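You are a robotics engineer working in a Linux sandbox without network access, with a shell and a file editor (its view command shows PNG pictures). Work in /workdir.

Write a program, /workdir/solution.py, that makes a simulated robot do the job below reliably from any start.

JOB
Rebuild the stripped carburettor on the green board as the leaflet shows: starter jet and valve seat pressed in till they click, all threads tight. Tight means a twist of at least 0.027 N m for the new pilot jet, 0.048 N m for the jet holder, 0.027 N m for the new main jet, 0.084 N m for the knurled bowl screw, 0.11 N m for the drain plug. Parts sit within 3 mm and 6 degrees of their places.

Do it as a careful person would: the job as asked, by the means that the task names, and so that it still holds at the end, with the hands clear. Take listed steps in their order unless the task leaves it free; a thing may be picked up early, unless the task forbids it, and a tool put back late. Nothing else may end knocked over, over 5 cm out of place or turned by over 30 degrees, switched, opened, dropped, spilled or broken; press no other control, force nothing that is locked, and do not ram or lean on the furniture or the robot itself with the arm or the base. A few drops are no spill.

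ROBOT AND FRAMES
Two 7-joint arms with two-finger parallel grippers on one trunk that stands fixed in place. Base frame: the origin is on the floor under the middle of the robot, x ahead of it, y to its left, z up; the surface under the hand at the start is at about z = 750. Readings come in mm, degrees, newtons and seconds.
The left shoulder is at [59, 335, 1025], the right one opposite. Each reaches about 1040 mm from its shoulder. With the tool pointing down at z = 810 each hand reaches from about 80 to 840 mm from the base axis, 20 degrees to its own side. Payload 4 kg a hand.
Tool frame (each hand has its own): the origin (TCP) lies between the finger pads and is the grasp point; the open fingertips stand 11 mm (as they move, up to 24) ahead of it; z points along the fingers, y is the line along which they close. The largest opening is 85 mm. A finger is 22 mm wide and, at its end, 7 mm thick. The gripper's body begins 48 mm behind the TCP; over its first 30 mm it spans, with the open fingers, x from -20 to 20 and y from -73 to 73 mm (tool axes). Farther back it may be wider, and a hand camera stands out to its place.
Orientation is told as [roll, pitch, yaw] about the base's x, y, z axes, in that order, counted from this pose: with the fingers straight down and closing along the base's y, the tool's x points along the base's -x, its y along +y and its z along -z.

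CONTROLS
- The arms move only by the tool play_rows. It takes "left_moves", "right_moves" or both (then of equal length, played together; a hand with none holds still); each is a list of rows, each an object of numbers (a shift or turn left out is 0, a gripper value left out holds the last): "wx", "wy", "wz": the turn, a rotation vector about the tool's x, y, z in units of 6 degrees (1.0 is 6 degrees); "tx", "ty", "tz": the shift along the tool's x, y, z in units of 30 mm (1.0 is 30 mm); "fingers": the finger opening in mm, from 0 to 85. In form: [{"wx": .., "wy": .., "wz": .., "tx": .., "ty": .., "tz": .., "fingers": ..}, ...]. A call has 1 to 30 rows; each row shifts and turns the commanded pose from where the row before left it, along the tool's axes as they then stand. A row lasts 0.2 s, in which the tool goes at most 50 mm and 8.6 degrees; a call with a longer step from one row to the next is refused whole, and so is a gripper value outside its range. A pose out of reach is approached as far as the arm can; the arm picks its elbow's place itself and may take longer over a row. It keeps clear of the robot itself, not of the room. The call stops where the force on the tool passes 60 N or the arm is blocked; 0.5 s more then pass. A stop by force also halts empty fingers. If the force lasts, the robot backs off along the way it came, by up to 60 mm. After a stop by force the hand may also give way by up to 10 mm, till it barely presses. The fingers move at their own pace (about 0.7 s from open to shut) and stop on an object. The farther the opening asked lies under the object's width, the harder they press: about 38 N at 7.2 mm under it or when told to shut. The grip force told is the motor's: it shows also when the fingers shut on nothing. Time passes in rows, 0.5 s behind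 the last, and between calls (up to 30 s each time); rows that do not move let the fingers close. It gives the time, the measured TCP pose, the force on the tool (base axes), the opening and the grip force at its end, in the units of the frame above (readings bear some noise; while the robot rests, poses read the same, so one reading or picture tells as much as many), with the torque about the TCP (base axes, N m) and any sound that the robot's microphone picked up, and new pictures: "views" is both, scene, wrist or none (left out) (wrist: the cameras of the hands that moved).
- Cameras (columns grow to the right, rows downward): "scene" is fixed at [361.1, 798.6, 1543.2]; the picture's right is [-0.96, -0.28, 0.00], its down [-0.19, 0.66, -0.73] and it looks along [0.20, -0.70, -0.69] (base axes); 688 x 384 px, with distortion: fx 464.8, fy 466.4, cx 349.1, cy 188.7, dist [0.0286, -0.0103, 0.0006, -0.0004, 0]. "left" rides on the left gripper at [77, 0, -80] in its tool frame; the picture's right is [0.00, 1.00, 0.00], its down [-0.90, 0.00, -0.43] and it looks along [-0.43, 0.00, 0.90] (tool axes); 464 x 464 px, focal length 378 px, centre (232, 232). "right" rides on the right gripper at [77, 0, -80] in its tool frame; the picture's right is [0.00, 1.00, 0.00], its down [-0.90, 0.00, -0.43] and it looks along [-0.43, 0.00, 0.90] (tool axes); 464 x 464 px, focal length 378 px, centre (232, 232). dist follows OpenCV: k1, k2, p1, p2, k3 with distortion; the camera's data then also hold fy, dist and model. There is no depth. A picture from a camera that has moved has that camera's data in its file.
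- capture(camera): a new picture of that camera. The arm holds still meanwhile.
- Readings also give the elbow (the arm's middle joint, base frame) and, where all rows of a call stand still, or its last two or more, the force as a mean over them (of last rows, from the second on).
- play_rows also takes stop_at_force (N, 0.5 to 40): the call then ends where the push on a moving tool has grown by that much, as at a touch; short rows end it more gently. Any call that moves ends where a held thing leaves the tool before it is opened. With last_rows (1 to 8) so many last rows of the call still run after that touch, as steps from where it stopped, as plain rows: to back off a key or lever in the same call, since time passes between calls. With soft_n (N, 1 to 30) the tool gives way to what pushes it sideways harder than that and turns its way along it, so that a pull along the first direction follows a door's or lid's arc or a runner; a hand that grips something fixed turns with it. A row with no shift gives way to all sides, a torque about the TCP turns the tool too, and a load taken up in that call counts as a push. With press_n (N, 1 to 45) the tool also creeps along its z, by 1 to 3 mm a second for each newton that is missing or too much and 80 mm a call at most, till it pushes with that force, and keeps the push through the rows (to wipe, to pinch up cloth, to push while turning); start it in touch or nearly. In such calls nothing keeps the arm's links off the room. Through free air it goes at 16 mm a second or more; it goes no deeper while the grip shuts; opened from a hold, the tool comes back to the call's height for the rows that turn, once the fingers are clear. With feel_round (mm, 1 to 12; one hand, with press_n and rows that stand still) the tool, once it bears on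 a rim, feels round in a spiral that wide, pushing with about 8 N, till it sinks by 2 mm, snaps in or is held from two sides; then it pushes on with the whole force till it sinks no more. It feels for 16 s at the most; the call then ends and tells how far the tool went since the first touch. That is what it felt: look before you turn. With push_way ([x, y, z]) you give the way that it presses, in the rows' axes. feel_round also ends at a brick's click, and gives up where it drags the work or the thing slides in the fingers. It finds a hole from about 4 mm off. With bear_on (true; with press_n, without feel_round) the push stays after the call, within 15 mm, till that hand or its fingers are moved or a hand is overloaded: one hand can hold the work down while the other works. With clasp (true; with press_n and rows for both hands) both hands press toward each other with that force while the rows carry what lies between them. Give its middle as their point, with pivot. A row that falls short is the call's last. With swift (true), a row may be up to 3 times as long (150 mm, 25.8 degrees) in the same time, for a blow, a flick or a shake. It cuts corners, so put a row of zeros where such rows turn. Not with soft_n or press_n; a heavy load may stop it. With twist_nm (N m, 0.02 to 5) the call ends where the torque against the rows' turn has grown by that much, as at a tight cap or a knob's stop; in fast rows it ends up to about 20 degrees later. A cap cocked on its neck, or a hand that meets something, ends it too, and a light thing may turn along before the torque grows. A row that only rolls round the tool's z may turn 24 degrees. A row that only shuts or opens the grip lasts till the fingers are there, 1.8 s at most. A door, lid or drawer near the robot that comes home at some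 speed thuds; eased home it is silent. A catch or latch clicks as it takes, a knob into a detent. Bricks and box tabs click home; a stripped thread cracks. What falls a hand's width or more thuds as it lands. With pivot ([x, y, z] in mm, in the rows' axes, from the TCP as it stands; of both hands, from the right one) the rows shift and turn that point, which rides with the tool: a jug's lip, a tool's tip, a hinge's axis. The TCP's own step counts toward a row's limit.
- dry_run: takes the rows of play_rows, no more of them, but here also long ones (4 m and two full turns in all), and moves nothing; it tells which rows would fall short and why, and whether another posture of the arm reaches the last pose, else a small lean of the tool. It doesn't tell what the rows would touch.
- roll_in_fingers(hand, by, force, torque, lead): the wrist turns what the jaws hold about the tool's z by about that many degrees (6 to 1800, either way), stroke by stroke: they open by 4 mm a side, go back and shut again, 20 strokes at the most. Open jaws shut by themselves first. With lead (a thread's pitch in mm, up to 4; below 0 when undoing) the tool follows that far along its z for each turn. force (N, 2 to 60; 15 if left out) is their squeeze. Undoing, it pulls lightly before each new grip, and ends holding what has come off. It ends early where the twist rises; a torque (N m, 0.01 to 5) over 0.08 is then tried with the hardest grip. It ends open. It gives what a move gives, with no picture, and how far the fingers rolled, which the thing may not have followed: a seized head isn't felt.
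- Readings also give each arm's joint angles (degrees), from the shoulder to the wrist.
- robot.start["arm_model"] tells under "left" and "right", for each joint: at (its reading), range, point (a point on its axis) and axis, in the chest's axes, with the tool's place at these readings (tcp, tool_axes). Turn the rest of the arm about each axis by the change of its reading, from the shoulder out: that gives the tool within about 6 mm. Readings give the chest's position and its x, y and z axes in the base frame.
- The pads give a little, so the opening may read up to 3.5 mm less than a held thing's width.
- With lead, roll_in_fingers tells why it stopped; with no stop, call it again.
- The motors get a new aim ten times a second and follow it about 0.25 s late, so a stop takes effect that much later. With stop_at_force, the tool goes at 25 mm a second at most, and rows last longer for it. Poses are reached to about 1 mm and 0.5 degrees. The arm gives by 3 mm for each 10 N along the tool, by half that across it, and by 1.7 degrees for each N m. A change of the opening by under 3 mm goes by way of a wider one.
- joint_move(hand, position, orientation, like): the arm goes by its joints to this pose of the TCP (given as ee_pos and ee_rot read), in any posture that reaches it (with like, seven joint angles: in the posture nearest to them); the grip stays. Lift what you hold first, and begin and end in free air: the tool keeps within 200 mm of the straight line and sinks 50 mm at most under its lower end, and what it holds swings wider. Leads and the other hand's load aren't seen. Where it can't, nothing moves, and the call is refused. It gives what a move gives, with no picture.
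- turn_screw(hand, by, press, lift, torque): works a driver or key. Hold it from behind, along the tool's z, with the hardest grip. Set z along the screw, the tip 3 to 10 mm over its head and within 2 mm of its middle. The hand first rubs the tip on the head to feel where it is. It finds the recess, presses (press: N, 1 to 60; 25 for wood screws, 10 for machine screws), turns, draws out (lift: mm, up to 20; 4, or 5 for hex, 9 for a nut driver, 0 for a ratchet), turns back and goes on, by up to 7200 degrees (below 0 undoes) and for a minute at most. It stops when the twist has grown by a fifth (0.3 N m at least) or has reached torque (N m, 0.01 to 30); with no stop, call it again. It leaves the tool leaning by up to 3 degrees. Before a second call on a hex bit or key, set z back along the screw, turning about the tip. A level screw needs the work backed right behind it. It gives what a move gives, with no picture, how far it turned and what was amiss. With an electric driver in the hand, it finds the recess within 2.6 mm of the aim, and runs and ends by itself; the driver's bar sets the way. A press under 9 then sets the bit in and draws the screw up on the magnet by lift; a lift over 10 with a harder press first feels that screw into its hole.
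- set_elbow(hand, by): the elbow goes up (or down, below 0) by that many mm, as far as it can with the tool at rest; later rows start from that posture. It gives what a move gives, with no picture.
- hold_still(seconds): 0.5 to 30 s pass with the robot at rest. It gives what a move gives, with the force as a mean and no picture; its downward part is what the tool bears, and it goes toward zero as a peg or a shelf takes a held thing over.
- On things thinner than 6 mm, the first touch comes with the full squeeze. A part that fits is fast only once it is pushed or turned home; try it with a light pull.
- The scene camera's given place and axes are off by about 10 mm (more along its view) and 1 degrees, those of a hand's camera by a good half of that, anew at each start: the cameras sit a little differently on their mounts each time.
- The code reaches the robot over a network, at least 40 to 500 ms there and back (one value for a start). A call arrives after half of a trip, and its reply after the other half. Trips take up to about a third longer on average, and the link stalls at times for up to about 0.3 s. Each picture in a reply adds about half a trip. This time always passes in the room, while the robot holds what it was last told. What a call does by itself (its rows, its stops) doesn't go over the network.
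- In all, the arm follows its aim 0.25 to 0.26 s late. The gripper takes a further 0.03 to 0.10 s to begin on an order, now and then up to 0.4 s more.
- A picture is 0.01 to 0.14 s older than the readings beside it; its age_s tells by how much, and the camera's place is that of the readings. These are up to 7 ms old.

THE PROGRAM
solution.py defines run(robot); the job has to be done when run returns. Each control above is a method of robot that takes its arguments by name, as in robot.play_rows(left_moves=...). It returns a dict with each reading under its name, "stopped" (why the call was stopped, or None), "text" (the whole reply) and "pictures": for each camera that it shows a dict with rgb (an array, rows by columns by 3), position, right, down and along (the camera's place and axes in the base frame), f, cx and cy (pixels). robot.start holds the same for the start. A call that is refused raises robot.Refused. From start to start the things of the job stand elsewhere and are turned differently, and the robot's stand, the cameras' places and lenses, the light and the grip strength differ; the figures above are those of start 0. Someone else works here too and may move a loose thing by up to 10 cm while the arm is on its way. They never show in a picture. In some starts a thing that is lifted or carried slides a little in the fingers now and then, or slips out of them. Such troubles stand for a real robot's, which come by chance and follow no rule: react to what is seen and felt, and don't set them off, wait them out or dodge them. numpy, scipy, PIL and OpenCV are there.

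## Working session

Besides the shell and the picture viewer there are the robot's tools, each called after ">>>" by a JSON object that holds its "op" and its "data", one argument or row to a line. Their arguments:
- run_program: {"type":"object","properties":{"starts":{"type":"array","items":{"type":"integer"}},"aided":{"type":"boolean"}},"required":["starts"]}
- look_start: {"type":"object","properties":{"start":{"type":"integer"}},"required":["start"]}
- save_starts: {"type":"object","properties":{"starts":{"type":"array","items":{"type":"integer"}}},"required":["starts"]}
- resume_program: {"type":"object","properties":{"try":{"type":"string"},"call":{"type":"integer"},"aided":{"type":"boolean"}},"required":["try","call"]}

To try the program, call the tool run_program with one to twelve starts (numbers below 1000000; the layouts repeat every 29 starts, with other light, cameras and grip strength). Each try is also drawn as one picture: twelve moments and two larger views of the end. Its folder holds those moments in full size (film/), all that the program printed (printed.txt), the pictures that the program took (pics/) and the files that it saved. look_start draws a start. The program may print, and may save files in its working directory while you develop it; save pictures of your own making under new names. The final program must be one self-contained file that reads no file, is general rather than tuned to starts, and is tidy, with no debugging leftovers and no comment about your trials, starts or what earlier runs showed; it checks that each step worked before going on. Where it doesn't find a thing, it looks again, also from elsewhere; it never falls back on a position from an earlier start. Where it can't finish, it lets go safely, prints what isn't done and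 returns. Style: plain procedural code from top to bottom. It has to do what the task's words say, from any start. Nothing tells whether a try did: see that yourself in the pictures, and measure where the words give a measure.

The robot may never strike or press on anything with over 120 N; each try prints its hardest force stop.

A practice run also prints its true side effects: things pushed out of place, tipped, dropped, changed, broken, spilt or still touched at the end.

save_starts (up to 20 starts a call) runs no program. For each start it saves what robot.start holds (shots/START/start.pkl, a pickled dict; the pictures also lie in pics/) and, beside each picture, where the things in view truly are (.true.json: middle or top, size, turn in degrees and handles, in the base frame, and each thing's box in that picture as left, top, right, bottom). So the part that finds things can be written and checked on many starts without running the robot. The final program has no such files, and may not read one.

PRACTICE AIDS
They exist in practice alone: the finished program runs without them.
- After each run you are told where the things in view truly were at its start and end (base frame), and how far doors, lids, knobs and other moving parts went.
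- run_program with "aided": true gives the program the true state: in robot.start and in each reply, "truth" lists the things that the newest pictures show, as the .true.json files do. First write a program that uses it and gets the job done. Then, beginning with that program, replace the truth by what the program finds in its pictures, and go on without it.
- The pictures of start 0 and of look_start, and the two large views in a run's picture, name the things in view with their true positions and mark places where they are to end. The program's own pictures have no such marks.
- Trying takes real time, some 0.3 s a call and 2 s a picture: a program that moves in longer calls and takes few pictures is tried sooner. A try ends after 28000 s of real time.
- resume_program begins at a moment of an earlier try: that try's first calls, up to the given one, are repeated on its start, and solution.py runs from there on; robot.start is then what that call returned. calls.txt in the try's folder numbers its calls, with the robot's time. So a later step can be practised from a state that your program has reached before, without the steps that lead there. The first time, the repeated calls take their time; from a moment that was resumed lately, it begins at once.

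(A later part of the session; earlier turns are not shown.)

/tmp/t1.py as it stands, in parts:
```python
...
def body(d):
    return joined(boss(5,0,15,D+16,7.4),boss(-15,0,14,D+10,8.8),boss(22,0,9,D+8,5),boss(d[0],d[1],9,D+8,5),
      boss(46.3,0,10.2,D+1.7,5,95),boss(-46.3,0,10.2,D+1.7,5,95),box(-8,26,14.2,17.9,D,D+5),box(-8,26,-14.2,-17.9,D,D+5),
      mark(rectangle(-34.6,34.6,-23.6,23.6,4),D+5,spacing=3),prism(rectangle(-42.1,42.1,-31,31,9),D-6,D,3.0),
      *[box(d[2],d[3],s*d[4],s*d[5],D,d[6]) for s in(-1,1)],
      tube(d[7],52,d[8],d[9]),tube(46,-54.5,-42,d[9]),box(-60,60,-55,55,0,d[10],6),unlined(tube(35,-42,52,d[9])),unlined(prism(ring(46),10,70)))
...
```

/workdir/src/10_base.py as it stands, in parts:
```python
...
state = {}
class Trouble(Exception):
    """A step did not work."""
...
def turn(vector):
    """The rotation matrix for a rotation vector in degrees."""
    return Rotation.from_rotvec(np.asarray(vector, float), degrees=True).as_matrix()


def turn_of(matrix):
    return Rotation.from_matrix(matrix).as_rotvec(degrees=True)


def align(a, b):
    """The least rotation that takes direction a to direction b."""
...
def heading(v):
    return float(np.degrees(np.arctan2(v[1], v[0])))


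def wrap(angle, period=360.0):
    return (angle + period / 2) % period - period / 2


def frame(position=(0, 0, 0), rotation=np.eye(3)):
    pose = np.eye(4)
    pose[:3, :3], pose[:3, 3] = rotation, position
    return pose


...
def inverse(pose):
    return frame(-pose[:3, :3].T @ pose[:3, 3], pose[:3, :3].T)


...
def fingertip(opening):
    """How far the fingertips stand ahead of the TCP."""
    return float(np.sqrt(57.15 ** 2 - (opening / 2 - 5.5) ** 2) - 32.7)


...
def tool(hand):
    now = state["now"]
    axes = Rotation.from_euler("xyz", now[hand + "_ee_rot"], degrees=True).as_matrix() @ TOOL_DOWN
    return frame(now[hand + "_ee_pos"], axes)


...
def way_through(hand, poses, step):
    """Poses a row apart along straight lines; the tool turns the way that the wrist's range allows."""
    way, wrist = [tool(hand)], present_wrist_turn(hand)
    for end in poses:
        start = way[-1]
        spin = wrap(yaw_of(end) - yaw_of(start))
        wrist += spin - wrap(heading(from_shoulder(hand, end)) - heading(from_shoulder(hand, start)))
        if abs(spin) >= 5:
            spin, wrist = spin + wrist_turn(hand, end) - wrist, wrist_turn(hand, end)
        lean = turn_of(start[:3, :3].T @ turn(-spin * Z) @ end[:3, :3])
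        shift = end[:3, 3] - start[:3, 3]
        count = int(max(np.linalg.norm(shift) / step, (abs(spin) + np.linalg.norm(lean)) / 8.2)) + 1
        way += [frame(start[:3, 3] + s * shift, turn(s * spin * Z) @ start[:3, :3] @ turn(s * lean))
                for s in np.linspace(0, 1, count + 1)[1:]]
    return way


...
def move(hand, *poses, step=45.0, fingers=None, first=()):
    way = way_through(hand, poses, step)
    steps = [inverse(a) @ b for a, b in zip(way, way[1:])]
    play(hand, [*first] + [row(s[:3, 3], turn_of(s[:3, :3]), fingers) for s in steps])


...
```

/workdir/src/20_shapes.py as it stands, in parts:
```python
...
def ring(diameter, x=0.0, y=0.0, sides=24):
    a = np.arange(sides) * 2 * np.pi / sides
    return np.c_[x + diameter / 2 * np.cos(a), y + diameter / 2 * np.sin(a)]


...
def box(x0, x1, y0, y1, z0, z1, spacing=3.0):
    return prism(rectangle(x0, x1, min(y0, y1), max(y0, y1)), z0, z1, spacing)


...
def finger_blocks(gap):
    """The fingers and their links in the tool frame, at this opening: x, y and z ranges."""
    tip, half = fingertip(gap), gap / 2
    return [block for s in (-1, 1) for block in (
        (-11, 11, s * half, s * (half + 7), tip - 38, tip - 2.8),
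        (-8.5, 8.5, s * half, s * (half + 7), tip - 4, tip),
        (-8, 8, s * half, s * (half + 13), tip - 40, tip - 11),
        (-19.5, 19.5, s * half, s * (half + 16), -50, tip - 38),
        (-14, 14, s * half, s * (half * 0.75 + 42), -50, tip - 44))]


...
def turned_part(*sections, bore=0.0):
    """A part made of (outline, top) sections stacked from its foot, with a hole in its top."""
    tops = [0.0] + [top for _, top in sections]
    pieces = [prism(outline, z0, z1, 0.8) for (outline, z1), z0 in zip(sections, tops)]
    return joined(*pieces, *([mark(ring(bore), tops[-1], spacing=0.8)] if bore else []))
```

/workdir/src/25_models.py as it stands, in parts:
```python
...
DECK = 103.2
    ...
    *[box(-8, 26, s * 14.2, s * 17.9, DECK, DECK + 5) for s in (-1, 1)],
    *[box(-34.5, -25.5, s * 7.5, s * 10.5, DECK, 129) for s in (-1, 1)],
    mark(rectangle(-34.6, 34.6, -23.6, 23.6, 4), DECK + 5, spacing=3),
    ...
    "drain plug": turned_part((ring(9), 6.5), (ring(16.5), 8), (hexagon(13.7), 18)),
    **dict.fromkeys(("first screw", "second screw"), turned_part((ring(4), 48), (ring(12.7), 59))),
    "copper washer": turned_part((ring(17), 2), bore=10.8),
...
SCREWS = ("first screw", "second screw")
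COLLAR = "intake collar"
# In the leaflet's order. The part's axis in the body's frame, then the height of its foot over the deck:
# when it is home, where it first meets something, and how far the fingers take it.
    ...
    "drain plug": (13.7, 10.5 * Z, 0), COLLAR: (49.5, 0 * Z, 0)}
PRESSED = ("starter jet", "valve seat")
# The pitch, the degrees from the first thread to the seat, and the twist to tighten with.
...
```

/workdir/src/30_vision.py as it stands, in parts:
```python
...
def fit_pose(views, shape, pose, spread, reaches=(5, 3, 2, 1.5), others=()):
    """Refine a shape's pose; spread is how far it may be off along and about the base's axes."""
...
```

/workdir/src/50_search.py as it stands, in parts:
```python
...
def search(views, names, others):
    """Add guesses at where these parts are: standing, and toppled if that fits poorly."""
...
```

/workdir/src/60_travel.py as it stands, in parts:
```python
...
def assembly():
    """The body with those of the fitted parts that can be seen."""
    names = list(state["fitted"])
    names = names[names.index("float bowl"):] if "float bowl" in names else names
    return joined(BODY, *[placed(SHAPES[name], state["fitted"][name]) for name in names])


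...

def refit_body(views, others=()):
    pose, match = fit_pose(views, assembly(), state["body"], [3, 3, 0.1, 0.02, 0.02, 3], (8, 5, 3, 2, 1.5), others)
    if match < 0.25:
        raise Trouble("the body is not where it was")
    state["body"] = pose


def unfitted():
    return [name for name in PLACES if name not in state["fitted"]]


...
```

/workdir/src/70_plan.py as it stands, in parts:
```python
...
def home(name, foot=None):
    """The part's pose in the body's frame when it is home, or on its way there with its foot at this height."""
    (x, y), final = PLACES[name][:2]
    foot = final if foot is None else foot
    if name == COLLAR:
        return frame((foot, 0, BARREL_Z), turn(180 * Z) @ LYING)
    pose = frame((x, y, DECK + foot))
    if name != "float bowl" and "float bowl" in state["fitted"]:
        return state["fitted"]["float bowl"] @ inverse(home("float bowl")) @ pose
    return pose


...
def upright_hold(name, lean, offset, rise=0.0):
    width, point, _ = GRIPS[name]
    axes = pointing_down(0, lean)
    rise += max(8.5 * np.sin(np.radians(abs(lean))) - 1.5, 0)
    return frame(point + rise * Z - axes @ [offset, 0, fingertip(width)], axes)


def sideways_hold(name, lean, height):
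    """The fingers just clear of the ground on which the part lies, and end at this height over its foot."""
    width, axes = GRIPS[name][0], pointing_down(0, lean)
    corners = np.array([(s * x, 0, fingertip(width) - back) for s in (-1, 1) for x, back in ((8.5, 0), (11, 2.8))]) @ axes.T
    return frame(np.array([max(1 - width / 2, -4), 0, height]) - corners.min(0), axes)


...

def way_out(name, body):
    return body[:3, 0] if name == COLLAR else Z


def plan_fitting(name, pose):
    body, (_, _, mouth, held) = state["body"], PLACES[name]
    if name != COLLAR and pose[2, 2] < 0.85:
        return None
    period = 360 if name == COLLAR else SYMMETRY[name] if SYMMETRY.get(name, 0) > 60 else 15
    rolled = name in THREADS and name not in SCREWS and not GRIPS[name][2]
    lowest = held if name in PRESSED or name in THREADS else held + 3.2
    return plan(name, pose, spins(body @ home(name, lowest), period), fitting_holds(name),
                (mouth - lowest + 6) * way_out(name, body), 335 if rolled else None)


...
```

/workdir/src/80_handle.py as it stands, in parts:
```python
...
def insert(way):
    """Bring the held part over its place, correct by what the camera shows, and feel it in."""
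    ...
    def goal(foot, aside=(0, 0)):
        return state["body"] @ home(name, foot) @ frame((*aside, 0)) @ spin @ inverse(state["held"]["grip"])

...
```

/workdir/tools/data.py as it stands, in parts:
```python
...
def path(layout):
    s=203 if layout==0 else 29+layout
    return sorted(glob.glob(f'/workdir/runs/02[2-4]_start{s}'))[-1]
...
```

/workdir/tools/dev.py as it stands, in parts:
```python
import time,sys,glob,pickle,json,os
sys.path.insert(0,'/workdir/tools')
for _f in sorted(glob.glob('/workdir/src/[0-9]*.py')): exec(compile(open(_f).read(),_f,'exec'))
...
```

View /workdir/v/a.png

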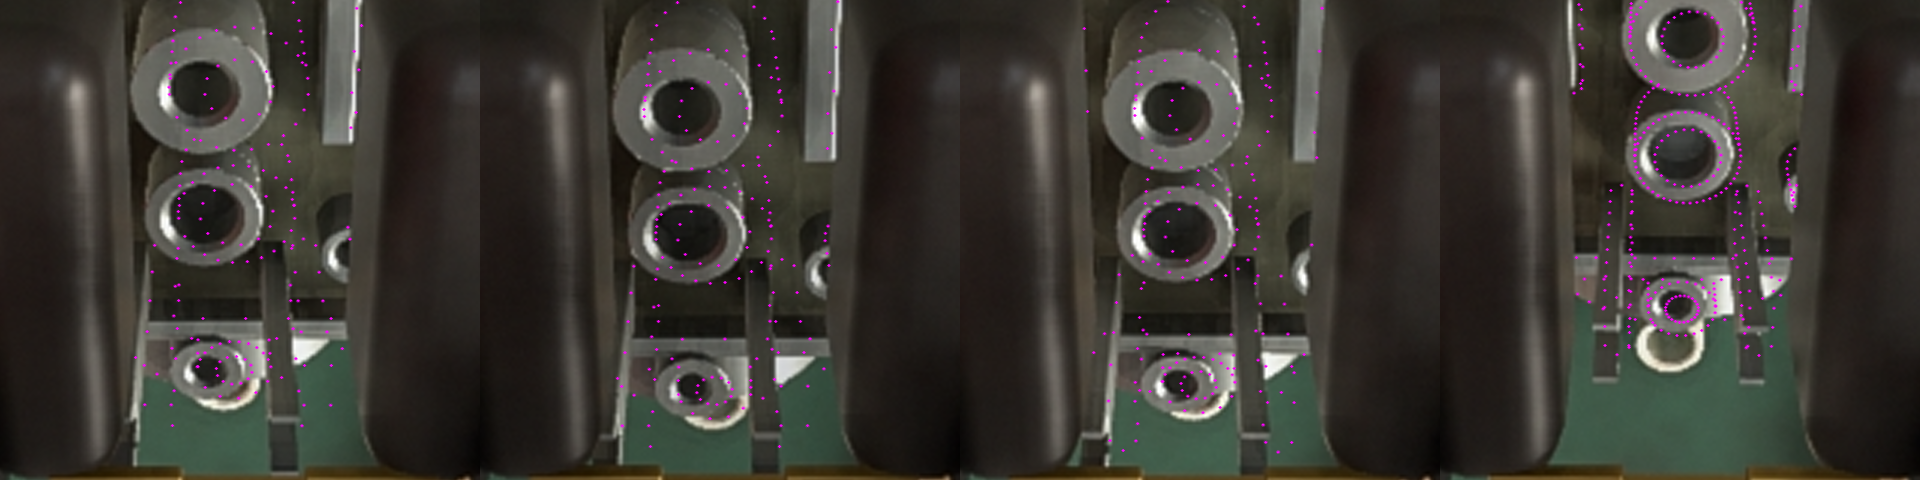

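```bash
cd /workdir; grep -h "advance\|TAKE" runs/027_start{293,294,301,303,307,312,317}/log.txt | awk '/TAKE/{p=/plug|washer|bowl/; if(p) printf "\n%s ",$4} p&&/advance/{sub(/.*advance/,""); sub(/F \[.*/,""); printf "%s",$0}' | sed 's/  */ /g' | sort | cut -c1-150; grep "body #2[6-9]" runs/027_start301/log.txt
cat > tools/ed.py <<'E'
def sub(f,a,b):
    f='/workdir/src/'+f; s=open(f).read(); assert s.count(a)==1,(f,a,s.count(a)); open(f,'w').write(s.replace(a,b))
def fn(f,name,new):
    """replace a top-level function"""
    import re
    f='/workdir/src/'+f; s=open(f).read(); m=re.search(r'^def %s\(.*?(?=\n\n\n\S|\n*\Z)'%name,s,re.S|re.M); assert m,name
    s=s[:m.start()]+new.strip('\n')+s[m.end():] if new.strip() else s[:m.start()]+s[m.end():].lstrip('\n')
    open(f,'w').write(s)
E
cat > /tmp/e.py <<'E'
import sys; sys.path.insert(0,'/workdir/tools')
from ed import *
sub('10_base.py','''        lean = turn_of(start[:3, :3].T @ turn(-spin * Z) @ end[:3, :3])
        shift = end[:3, 3] - start[:3, 3]
        count = int(max(np.linalg.norm(shift) / step, (abs(spin) + np.linalg.norm(lean)) / 8.2)) + 1
        way += [frame(start[:3, 3] + s * shift, turn(s * spin * Z) @ start[:3, :3] @ turn(s * lean))
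''','''        shift, lean = end[:3, 3] - start[:3, 3], turn_of(align(start[:3, 2], end[:3, 2]))
        roll = wrap(heading(end[:3, 0] @ turn(lean) @ start[:3, :3]) + spin) - spin
        count = int(max(np.linalg.norm(shift) / step, np.hypot(roll, np.linalg.norm(lean)) / 8.3)) + 1
        way += [frame(start[:3, 3] + s * shift, turn(s * lean) @ start[:3, :3] @ turn(s * roll * Z))
''')
fn('10_base.py','settle','''
def settle(hand, goal, tolerance=0.6):
    """Correct the tool's pose till it is at the goal. The joints stick a little, so later corrections are smaller."""
    for share in (1.0, 0.7, 0.5, 0.0):
        miss = inverse(tool(hand)) @ goal
        shift, rotation = miss[:3, 3], turn_of(miss[:3, :3])
        if max(np.linalg.norm(shift), np.linalg.norm(rotation)) < (tolerance if share else 3):
            return
        share = 1.0 if np.linalg.norm(shift) > 2.5 else share
        move(hand, tool(hand) @ frame(share * shift, turn(share * rotation)))
    if np.linalg.norm(tool(hand)[:3, 3] - goal[:3, 3]) > 3:
        raise Trouble("the arm does not reach its goal")
''')
sub('20_shapes.py','''        (-11, 11, s * half, s * (half + 7), tip - 38, tip - 2.8),
        (-8.5, 8.5, s * half, s * (half + 7), tip - 4, tip),
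''','''        (-11, 11, s * half, s * (half + 7), tip - 38, tip),
        (-8, 8, s * half, s * (half + 10.5), tip - 12, tip - 5.5),
''')
sub('25_models.py','box(-34.5, -25.5, s * 7.5, s * 10.5, DECK, 129)','box(-33.7, -24.6, s * 7.5, s * 10.5, DECK, DECK + 32)')
sub('25_models.py','turned_part((ring(4), 48), (ring(12.7), 59))','turned_part((ring(4.6), 7), (ring(3.9), 48), (ring(12.7), 59))')
s=open('/workdir/src/25_models.py').read()
a=s.index("# In the leaflet's order"); b=s.index('PRESSED =')
s=s[:a]+'''# In the leaflet's order. The part's axis in the body's frame, then the height of its foot over the deck (for the collar:
# along the intake): where it first meets something, from where on it is in, how far the fingers take it, and when home.
PLACES = {
    "starter jet": ((-22, -19), 8, 5, 1.8, 1.8),
    "pilot jet": ((22, 0), 8, 9.4, 7, 2.8),
    "valve seat": ((-15, 0), 10, 8.6, 7.2, 5.3),
    "jet holder": ((5, 0), 16, 15.2, 13, 8.3),
    "main jet": ((5, 0), 28, 29.5, 27, 22.9),
    "float needle": ((-15, 0), 19.3, 15.7, 14, 10.1),
    "jet baffle": ((5, 0), 35, 20, 17.5, 16.2),
    "twin float": ((-1.1, 0), 27, 8.5, 5.9, 5.9),
    "gasket": ((0, 0), 35, 8, 3, 0),
    "float bowl": ((0, 0), 36, 4.7, 2.5, 2.5),
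    "first screw": ((46.4, 0), 41, 36, 29, -4.4),
    "second screw": ((-46.4, 0), 41, 36, 29, -4.4),
    "copper washer": ((0, 0), 50.5, 52.5, 50, 47.5),
    "drain plug": ((0, 0), 49.5, 49.2, 47, 42.8),
    COLLAR: ((0, 0), 74.3, 66, 59.8, 60.2)}
# The width between the fingers, the fingertips' place in the part's frame, and how far the fingers keep to one side.
GRIPS = {
    "starter jet": (6, 12 * Z, 6), "pilot jet": (7.2, 8.5 * Z, 6), "valve seat": (11, 9.5 * Z, 6),
    "jet holder": (10, 14 * Z, 0), "main jet": (8, 6.3 * Z, 0), "float needle": (4.9, 9 * Z, 2.2),
    "jet baffle": (17.4, 6 * Z, 0), "twin float": (45, 8 * X + 8 * Z, 0), "gasket": (59.5, -2.5 * Z, 0),
    "float bowl": (58.4, 20 * Z, 0), **dict.fromkeys(SCREWS, (12.7, 50 * Z, 0)), "copper washer": (17, -1.3 * Z, 0),
    "drain plug": (13.7, 10.5 * Z, 0), COLLAR: (49.5, 0 * Z, 0)}
'''+s[b:]
open('/workdir/src/25_models.py','w').write(s)
fn('60_travel.py','refit_body','''
def refit_body(views, others=()):
    """Refine the body's pose; it is taken to have been pushed only if that fits clearly better."""
    stayed, pushed = (fit_pose(views, assembly(), state["body"], [slack, slack, 0.1, 0.02, 0.02, slack], reaches, others)
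                      for slack, reaches in ((0.5, (2.5, 1.5, 1.5)), (3, (8, 5, 3, 2, 1.5))))
    pose, match = pushed if pushed[1] > stayed[1] + 0.05 else stayed
    if match < 0.33:
        raise Trouble("the body is not where it was")
    state["body"] = pose
''')
sub('70_plan.py','(x, y), final = PLACES[name][:2]','(x, y), *_, final = PLACES[name]')
sub('70_plan.py','rise += max(8.5 * np.sin','rise += max(11 * np.sin')
sub('70_plan.py','''    corners = np.array([(s * x, 0, fingertip(width) - back) for s in (-1, 1) for x, back in ((8.5, 0), (11, 2.8))]) @ axes.T
''','''    corners = np.array([(x, 0, fingertip(width)) for x in (-11, 11)]) @ axes.T
''')
sub('70_plan.py','''def way_out(name, body):
    return body[:3, 0] if name == COLLAR else Z
''','''def way_out(name):
    return state["body"][:3, 0] if name == COLLAR else Z
''')
sub('70_plan.py','''    body, (_, _, mouth, held) = state["body"], PLACES[name]''','''    body, (_, mouth, _, held, _) = state["body"], PLACES[name]''')
sub('70_plan.py','way_out(name, body)','way_out(name)')
E
python3 /tmp/e.py; ./mk
```

```text
bowl False foot [ 0.3 -0.1 3.2] 
bowl False foot [-0.2 -0.4 2.5] 
bowl False foot [-0.2 0.5 2.7] 
bowl False foot [-0.3 0.3 2.9] 
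bowl False foot [-0.4 -0. 2.8] 
bowl False foot [-0.4 -0.4 2.5] 
bowl True foot [ 535.5 -349.6 750.4] 
bowl True foot [ 567.7 -264.1 750.3] 
bowl True foot [-0.4 -0.4 3.9] 
bowl True foot [580.5 -54.9 766.7] 
plug False foot [ 0.7 0.9 47.1] 
plug False foot [-0. -0.2 46.7] 
plug False foot [-0.4 0.3 47.7] 
plug False foot [535.6 -69.2 762.2] 
plug True foot [ 0.2 1.1 47.4] 
plug True foot [ 0.3 -0.1 52.2] True foot [ 0.1 0.3 52. ] True foot [ 0.6 1. 52.1] True foot [-2.2 -0.5 52. ] True foot [-0.7 1.5 52.1] True foot [-0.
plug True foot [ 1.4 -0. 49.7] False foot [ 0.5 1. 47.5] 
plug True foot [-0.8 0. 49.8] True foot [ 0.1 -0.1 47.5] 
plug True foot [-1. 0.5 47.4] 
plug True foot [533.5 64.8 761.7] 
washer False foot [ 0.2 0.7 52.5] 
washer False foot [ 1. -0.7 51.5] 
washer False foot [ 1.1 0.6 51.8] 
washer False foot [-0.1 1.7 51.7] 
washer False foot [-0.7 -0.4 51.6] 
washer True foot [ 0.8 1.2 51.8] 
washer True foot [-0.1 -0.1 52.8] 
 150.5   body #27 d [-0.3  1.5 -0. ] -0.9 m 0.29
 157.4   body #28 d [-0.2  0.4  0.1] -0.4 m 0.32
 164.4   body #29 d [0.4 0.2 0. ] 0.5 m 0.28
```

```bash
cd /workdir && ls && wc -l src/* && cat mk && cat src/80_handle.py
```

```text
lg
mk
pics
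runs
shots
solution.py
src
start0
tools
v
   238 src/10_base.py
   153 src/20_shapes.py
   111 src/25_models.py
   195 src/30_vision.py
    37 src/40_world.py
   252 src/50_search.py
   182 src/60_travel.py
   204 src/70_plan.py
   329 src/80_handle.py
    89 src/dev_collect.py
    79 src/dev_log.py
    38 src/dev_survey.py
   212 src/dev_util.py
    72 src/dev_x.py
    57 src/dev_x2.py
  2248 total
#!/bin/sh
cd /workdir && cat src/[0-9]*.py $(for f in "$@"; do echo src/$f.py; done) > solution.py && python3 -c "import solution"


# ---------------------------------------------------------------- taking and putting

def advance(hand, way, distance, force=5.0):
    """Go this far along the way, the last of it slowly. Returns whether something was touched."""
    local, quick = tool(hand)[:3, :3].T @ way, int(max(distance - 8, 0) // 3)
    slow = int((distance - 3 * quick) // 1.2) + 1
    return play(hand, [row(3 * local)] * quick + [row((distance - 3 * quick) / slow * local)] * slow, stop_at_force=force)


def rise(hand, height):
    move(hand, leaned(hand, shifted(tool(hand), height * Z)))


def has_hold(hand, name):
    return max(GRIPS[name][0] - 5, 1.5) < opening(hand) < open_width(name) - 3


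def see_grip(view, slack):
    """Find how the held part sits in the fingers; it may have slid by about the slack."""
    name, grip = state["held"]["name"], state["held"]["grip"]
    if not has_hold(view["hand"], name):
        raise Trouble("it has slipped out of the fingers")
    local = dict(view, nominal=inverse(view["tool"]) @ view["nominal"], mount=None,
                 gripper=solids_at(blocks(*finger_blocks(view["gap"])), np.eye(4)))
    pose, match = fit_pose([local], SHAPES[name], grip, [1, 0.5, slack, 0.5, 2, 0.5], (4, 3, 2, 1.5))
    if match > 0.25:
        straight = size_of(name) < 20 and angle_between(pose[:3, 2], grip[:3, 2]) < 4
        state["held"]["grip"] = frame(pose[:3, 3], grip[:3, :3]) if straight else pose


def take(way):
    hand, name, goal = way["hand"], way["name"], way["pick"]
    above, origin = shifted(goal, 25 * Z), goal @ way["grip"]
    travel(hand, above, open_width(name))
    settle(hand, above, 0.7)
    if not advance(hand, -Z, 24, 7):
        settle(hand, goal, 0.6)
    elif tool(hand)[2, 3] > goal[2, 3] + 2.5:
        raise Trouble("the fingers met something on their way down")
    set_fingers(hand, 0)
    forget(name, origin)
    if not has_hold(hand, name):
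        state["empty"].append(centre(name, origin))
        raise Trouble("the fingers did not get it")
    miss = (inverse(tool(hand)) @ goal)[:3, 3] * [1, 0, 1]
    state["held"] = {"name": name, "grip": shifted(way["grip"], miss), "origin": origin}
    move(hand, shifted(goal, lift_of(name)))
    see_grip(look(hand), 0.3 if abs(origin[2, 2]) > 0.99 else 1.0)


def release(hand):
    name = state["held"]["name"]
    state["held"] = None
    set_fingers(hand, open_width(name) - 1.5)
    rise(hand, 25)


def put_down(hand, target):
    name, goal = state["held"]["name"], target @ inverse(state["held"]["grip"])
    above = leaned(hand, shifted(goal, lift_of(name)))
    travel(hand, above)
    settle(hand, above, 0.7)
    advance(hand, -Z, lift_of(name)[2] + 4)
    pose = tool(hand) @ state["held"]["grip"]
    release(hand)
    state["guesses"].append({"name": name, "pose": pose, "merit": 1.0, "known": RACK_SPREAD if name in RACKED else None})


def let_go():
    """Put back what the hand holds, or open its fingers, and take it up."""
    hand = state["busy"]
    if hand:
        call("hold_still", seconds=1.0)
        if state["held"] and has_hold(hand, state["held"]["name"]):
            put_down(hand, state["held"]["origin"])
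        state["held"] = None
        if state["now"][hand + "_grip_force"] > 2:
            set_fingers(hand, opening(hand) + 7)
        move(hand, raised(hand, tool(hand)))


def look_at_body():
    refit_body(look_closely(apply(state["body"], [[0, 0, DECK + 20]]), [], 200))


def carry_body(way):
    """Take the body by its flange and carry it along the way, just over the board."""
    options = []
    for hand, hold in product(HANDS, spins(frame((DECK - 12 + fingertip(62)) * Z, TOOL_DOWN), 180)):
        poses = [pose @ hold for pose in (state["body"], *way)]
        turns = np.array([wrist_turn(hand, pose) for pose in poses])
        if abs(turns - 180).max() < 166 and abs(np.diff(turns)).max() < 90:
            options.append((max(stretch(hand, pose) for pose in poses), hand, [leaned(hand, pose) for pose in poses]))
    if not options:
        raise Trouble("the wrist cannot turn the body that far")
    _, hand, poses = min(options, key=lambda option: option[0])
    travel(hand, leaned(hand, shifted(poses[0], 40 * Z)), 85)
    move(hand, shifted(poses[0], 15 * Z))
    if advance(hand, -Z, 15, 7):
        raise Trouble("the fingers met something beside the body's flange")
    settle(hand, poses[0], 1.0)
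    set_fingers(hand, 0)
    if not 56 < opening(hand) < 66:
        raise Trouble("the fingers did not get the body's flange")
    move(hand, *[shifted(pose, 8 * Z) for pose in poses], poses[-1], step=12)
    set_fingers(hand, 80)
    rise(hand, 45)
    state["body"] = way[-1]
    look_at_body()


def relay(name, reserved=()):
    way = plan_relay(name, find(name), reserved)
    if way is None:
        raise Trouble(f"there is no way to get at the {name}")
    take(way)
    put_down(way["hand"], way["target"])


def make_room():
    """Bring the body to where the hands can work on it and get at the parts around it."""
    for _ in range(5):
        if workable(state["body"], 4) and not crowded(state["body"]):
            return
        way, blockers = plan_body_move()
        if way is None:
            return
        for name in blockers:
            relay(name, way)
        if not blockers:
            carry_body(way)


def fetch(name):
    """Take the part so that it can be fitted, by way of other spots if it stands badly for that."""
    for _ in range(4):
        pose = find(name)
        way = plan_fitting(name, pose) or plan_relay(name, pose)
        if way is None:
            raise Trouble("there is no way to get at it")
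        take(way)
        if way["target"][2, 3] > BOARD_Z + 60:
            return way
        put_down(way["hand"], way["target"])
    raise Trouble("it could not be stood up")


# ---------------------------------------------------------------- fitting

def foot_of(name, pose):
    """How high the part's foot is over the deck, or the collar's middle along the intake."""
    local = inverse(state["body"]) @ pose
    return local[0, 3] if name == COLLAR else local[2, 3] - DECK


def insert(way):
    """Bring the held part over its place, correct by what the camera shows, and feel it in."""
    hand, name = way["hand"], way["name"]
    _, _, mouth, held = PLACES[name]
    spin = frame(rotation=(inverse(state["body"] @ home(name)) @ way["target"])[:3, :3])

    def goal(foot, aside=(0, 0)):
        return state["body"] @ home(name, foot) @ frame((*aside, 0)) @ spin @ inverse(state["held"]["grip"])

    travel(hand, leaned(hand, goal(mouth + 20)))
    for aside in ((0, 0), (0, 0), (0.9, 0), (-0.9, 0), (0, 0.9), (0, -0.9)):
        view = look(hand)
        see_grip(view, 0.3)
        refit_body([view], solids_at(SHAPES[name], view["tool"] @ state["held"]["grip"]))
        move(hand, goal(mouth + 3, aside))
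        settle(hand, goal(mouth + 3, aside), 0.4)
        state["heard"] = ""
        advance(hand, -way_out(name, state["body"]), mouth + 3 - held + 2, 12 if name == COLLAR else 5)
        if foot_of(name, tool(hand) @ state["held"]["grip"]) < max(held + 2.2, (held + mouth) / 2 * (name in PRESSED) + 0.8):
            return
        move(hand, goal(mouth + 6, aside), step=10)
    raise Trouble("it does not go in")


def press_home(name):
    """Press on the part's top with the shut fingertips."""
    hand = state["busy"]
    top = apply(state["body"] @ home(name), corners_of(name)[:, 2].max() * Z)
    solids = obstacles()
    poses = [spun for side in (0, 3, 5, 6.5) for spun in spins(frame(top), 15)
             for spun in [spun @ frame((side, 0, fingertip(0)), TOOL_DOWN)]
             if reachable(hand, spun, 2) and clearance(spun, 0, solids) > 1.2]
    pose = poses[0]
    travel(hand, shifted(pose, 20 * Z), 0)
    settle(hand, shifted(pose, 8 * Z), 0.8)
    advance(hand, -Z, 10)
    play(hand, [row()] * 8, press_n=15)
    rise(hand, 25)


def stroke(hand, name, sweep, pivot, twist):
    """Shut the fingers and turn the part, following its thread. Returns the degrees turned and whether the twist rose."""
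    count, before = int(np.ceil(sweep / (8 if pivot else 23.5))), present_wrist_turn(hand)
    rows = [row(THREADS[name][0] * sweep / 360 / count * Z, sweep / count * Z)] * count
    options = {key: value for key, value in (("pivot", pivot), ("twist_nm", twist)) if value}
    stopped = play(hand, [row(fingers=0)] + rows, **options)
    return before - present_wrist_turn(hand), stopped


def turning_pose(hand, name, foot):
    """The tool's pose for turning the part: midway through a short stroke, or at the start of a long one."""
    axis, offset = state["body"] @ home(name, foot), GRIPS[name][2]
    poses = [spun @ upright_hold(name, 0, side) for spun, side in zip(spins(axis, 180), (offset, -offset))] if offset else [
        spun @ upright_hold(name, 0, 0) for spun in spins(axis, 5)]
    return min(poses, key=lambda pose: abs(wrist_turn(hand, pose) - (180 if offset else 340)))


def screw_home(hand, name):
    """Turn the part stroke by stroke, till the twist stops two strokes in a row early."""
    (_, final, _, held), (pitch, degrees, twist), offset = PLACES[name], THREADS[name], GRIPS[name][2]
    total, early, gap = 0.0, 0, open_width(name) - 1
    if state["held"]:
        pivot, state["held"] = [*map(float, state["held"]["grip"][:2, 3]), 0.0], None
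        total, _ = stroke(hand, name, min(24 if offset else 230, present_wrist_turn(hand) - 12), pivot, None)
    else:
        hand = min(HANDS, key=lambda other: stretch(other, turning_pose(other, name, final)) > ARM_REACH - 4 or 0.5 * (other != hand))
        travel(hand, leaned(hand, shifted(turning_pose(hand, name, final), 25 * Z)), gap)
        move(hand, turning_pose(hand, name, final + 5))
    while early < 2 and total < degrees + 900:
        foot = final + max(pitch * (degrees - total) / 360 - 0.7, 0.4)
        pose, axis = turning_pose(hand, name, foot), (state["body"] @ home(name))[:3, 3]
        if offset:
            move(hand, pose, turned(pose, 33 * Z, axis), first=[row(fingers=gap)])
            settle(hand, turned(pose, 33 * Z, axis), 0.8)
            pivot = [*map(float, apply(inverse(pose), axis)[:2]), 0.0]
            done, stopped = stroke(hand, name, 66, pivot, twist if total > 0.8 * degrees else None)
        else:
            back = 60 * max((345 - present_wrist_turn(hand)) // 60, 0)
            lean = turn_of(tool(hand)[:3, :3].T @ pointing_down(yaw_of(tool(hand))))
            count = int(np.ceil(back / 23.5))
            play(hand, [row(fingers=gap), row(apply(inverse(tool(hand)), pose[:3, 3]), lean)]
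                 + [row(rotation=-back / max(count, 1) * Z)] * count)
            done, stopped = stroke(hand, name, min(300, present_wrist_turn(hand) - 12), None, twist)
        total, early = total + done, (early + 1) * (stopped and done < 50) or int(stopped)
    set_fingers(hand, gap)
    rise(hand, 25)


def see_fitted(name):
    """Look at the part's place. Returns the merit of the best fit there and that pose."""
    final, large = PLACES[name][1], size_of(name) > 24 and name not in SCREWS
    top = apply(state["body"] @ home(name), corners_of(name)[:, 2].max() * Z)
    hiding = [] if large else fixtures()
    state["fitted"][name] = home(name)
    try:
        views = look_closely(top[None], hiding, 200 if large else 165)
    finally:
        del state["fitted"][name]
    refit_body(views, solids_at(SHAPES[name], state["body"] @ home(name)))
    spread = [1.5, 1.5, 1.5, 3, 3, 3] if large else [0.5, 0.5, 1.5, 1, 1, 15]
    tries = [spun for higher in (0, 2.5, 5) for spun in spins(state["body"] @ home(name, final + higher), 20)
             [:3 if SYMMETRY.get(name) == 60 else 1]]
    return max((refine(views, name, pose, spread, solids_at(assembly(), state["body"])) for pose in tries), key=lambda fit: fit[0])


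def fit_part(name):
    """Fit the part and check it. Returns whether it is home."""
    there = False
    for _ in range(5):
        try:
            if not there:
                insert(fetch(name))
                there = True
                if name in SCREWS or name not in THREADS:
                    release(state["busy"])
            if name in PRESSED:
                press_home(name)
            if name in THREADS:
                screw_home(state["busy"], name)
            merit, pose = see_fitted(name)
            miss = inverse(state["body"] @ home(name)) @ pose
            if merit > 0.2 and np.linalg.norm(miss[:3, 3]) < 2.5 and angle_between(miss[:3, 2], Z) < 5:
                level = frame(miss[:3, 3] * [1, 1, 0], turn(yaw_of(miss) * Z))
                state["fitted"][name] = home(name) @ level
                return True
            there = merit > 0.2 and (name in THREADS or name in PRESSED)
            if merit > 0.2 and not there:
                state["guesses"].append({"name": name, "pose": pose, "merit": 1.0, "known": [1, 1, 1, 3, 3, 3]})
            print(f"The {name} is not home yet.")
        except Trouble as trouble:
            print(f"Trouble with the {name}: {trouble}.")
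            recover()
    return False


def recover():
    let_go()
    try:
        look_at_body()
    except Trouble:
        find_body()
    make_room()


def run(robot):
    begin(robot)
    try:
        state["board"] = board_from_colour([make_view(robot.start["pictures"][hand], hand, tool(hand), opening(hand))
                                            for hand in HANDS])
        park("right")
        state["busy"] = "left"
        views = find_body()
        state["guesses"] = [{"name": name, "pose": state["board"] @ pose, "merit": 1.0, "known": RACK_SPREAD}
                            for name, pose in RACKED.items()]
        search(views, [name for name in SIGHTING if name not in RACKED], fixtures() + loose_solids())
        try:
            make_room()
        except Trouble as trouble:
            print(f"Trouble while making room: {trouble}.")
            recover()
        for name in PLACES:
            if not fit_part(name):
                break
    except Trouble as trouble:
        print(f"Giving up: {trouble}.")
    try:
        let_go()
        if state["busy"]:
            park(state["busy"])
    except Trouble as trouble:
        print(f"The hand could not be taken aside: {trouble}.")
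    print("Not fitted: " + ", ".join(unfitted()) + "." if unfitted() else "The carburettor is rebuilt.")
```

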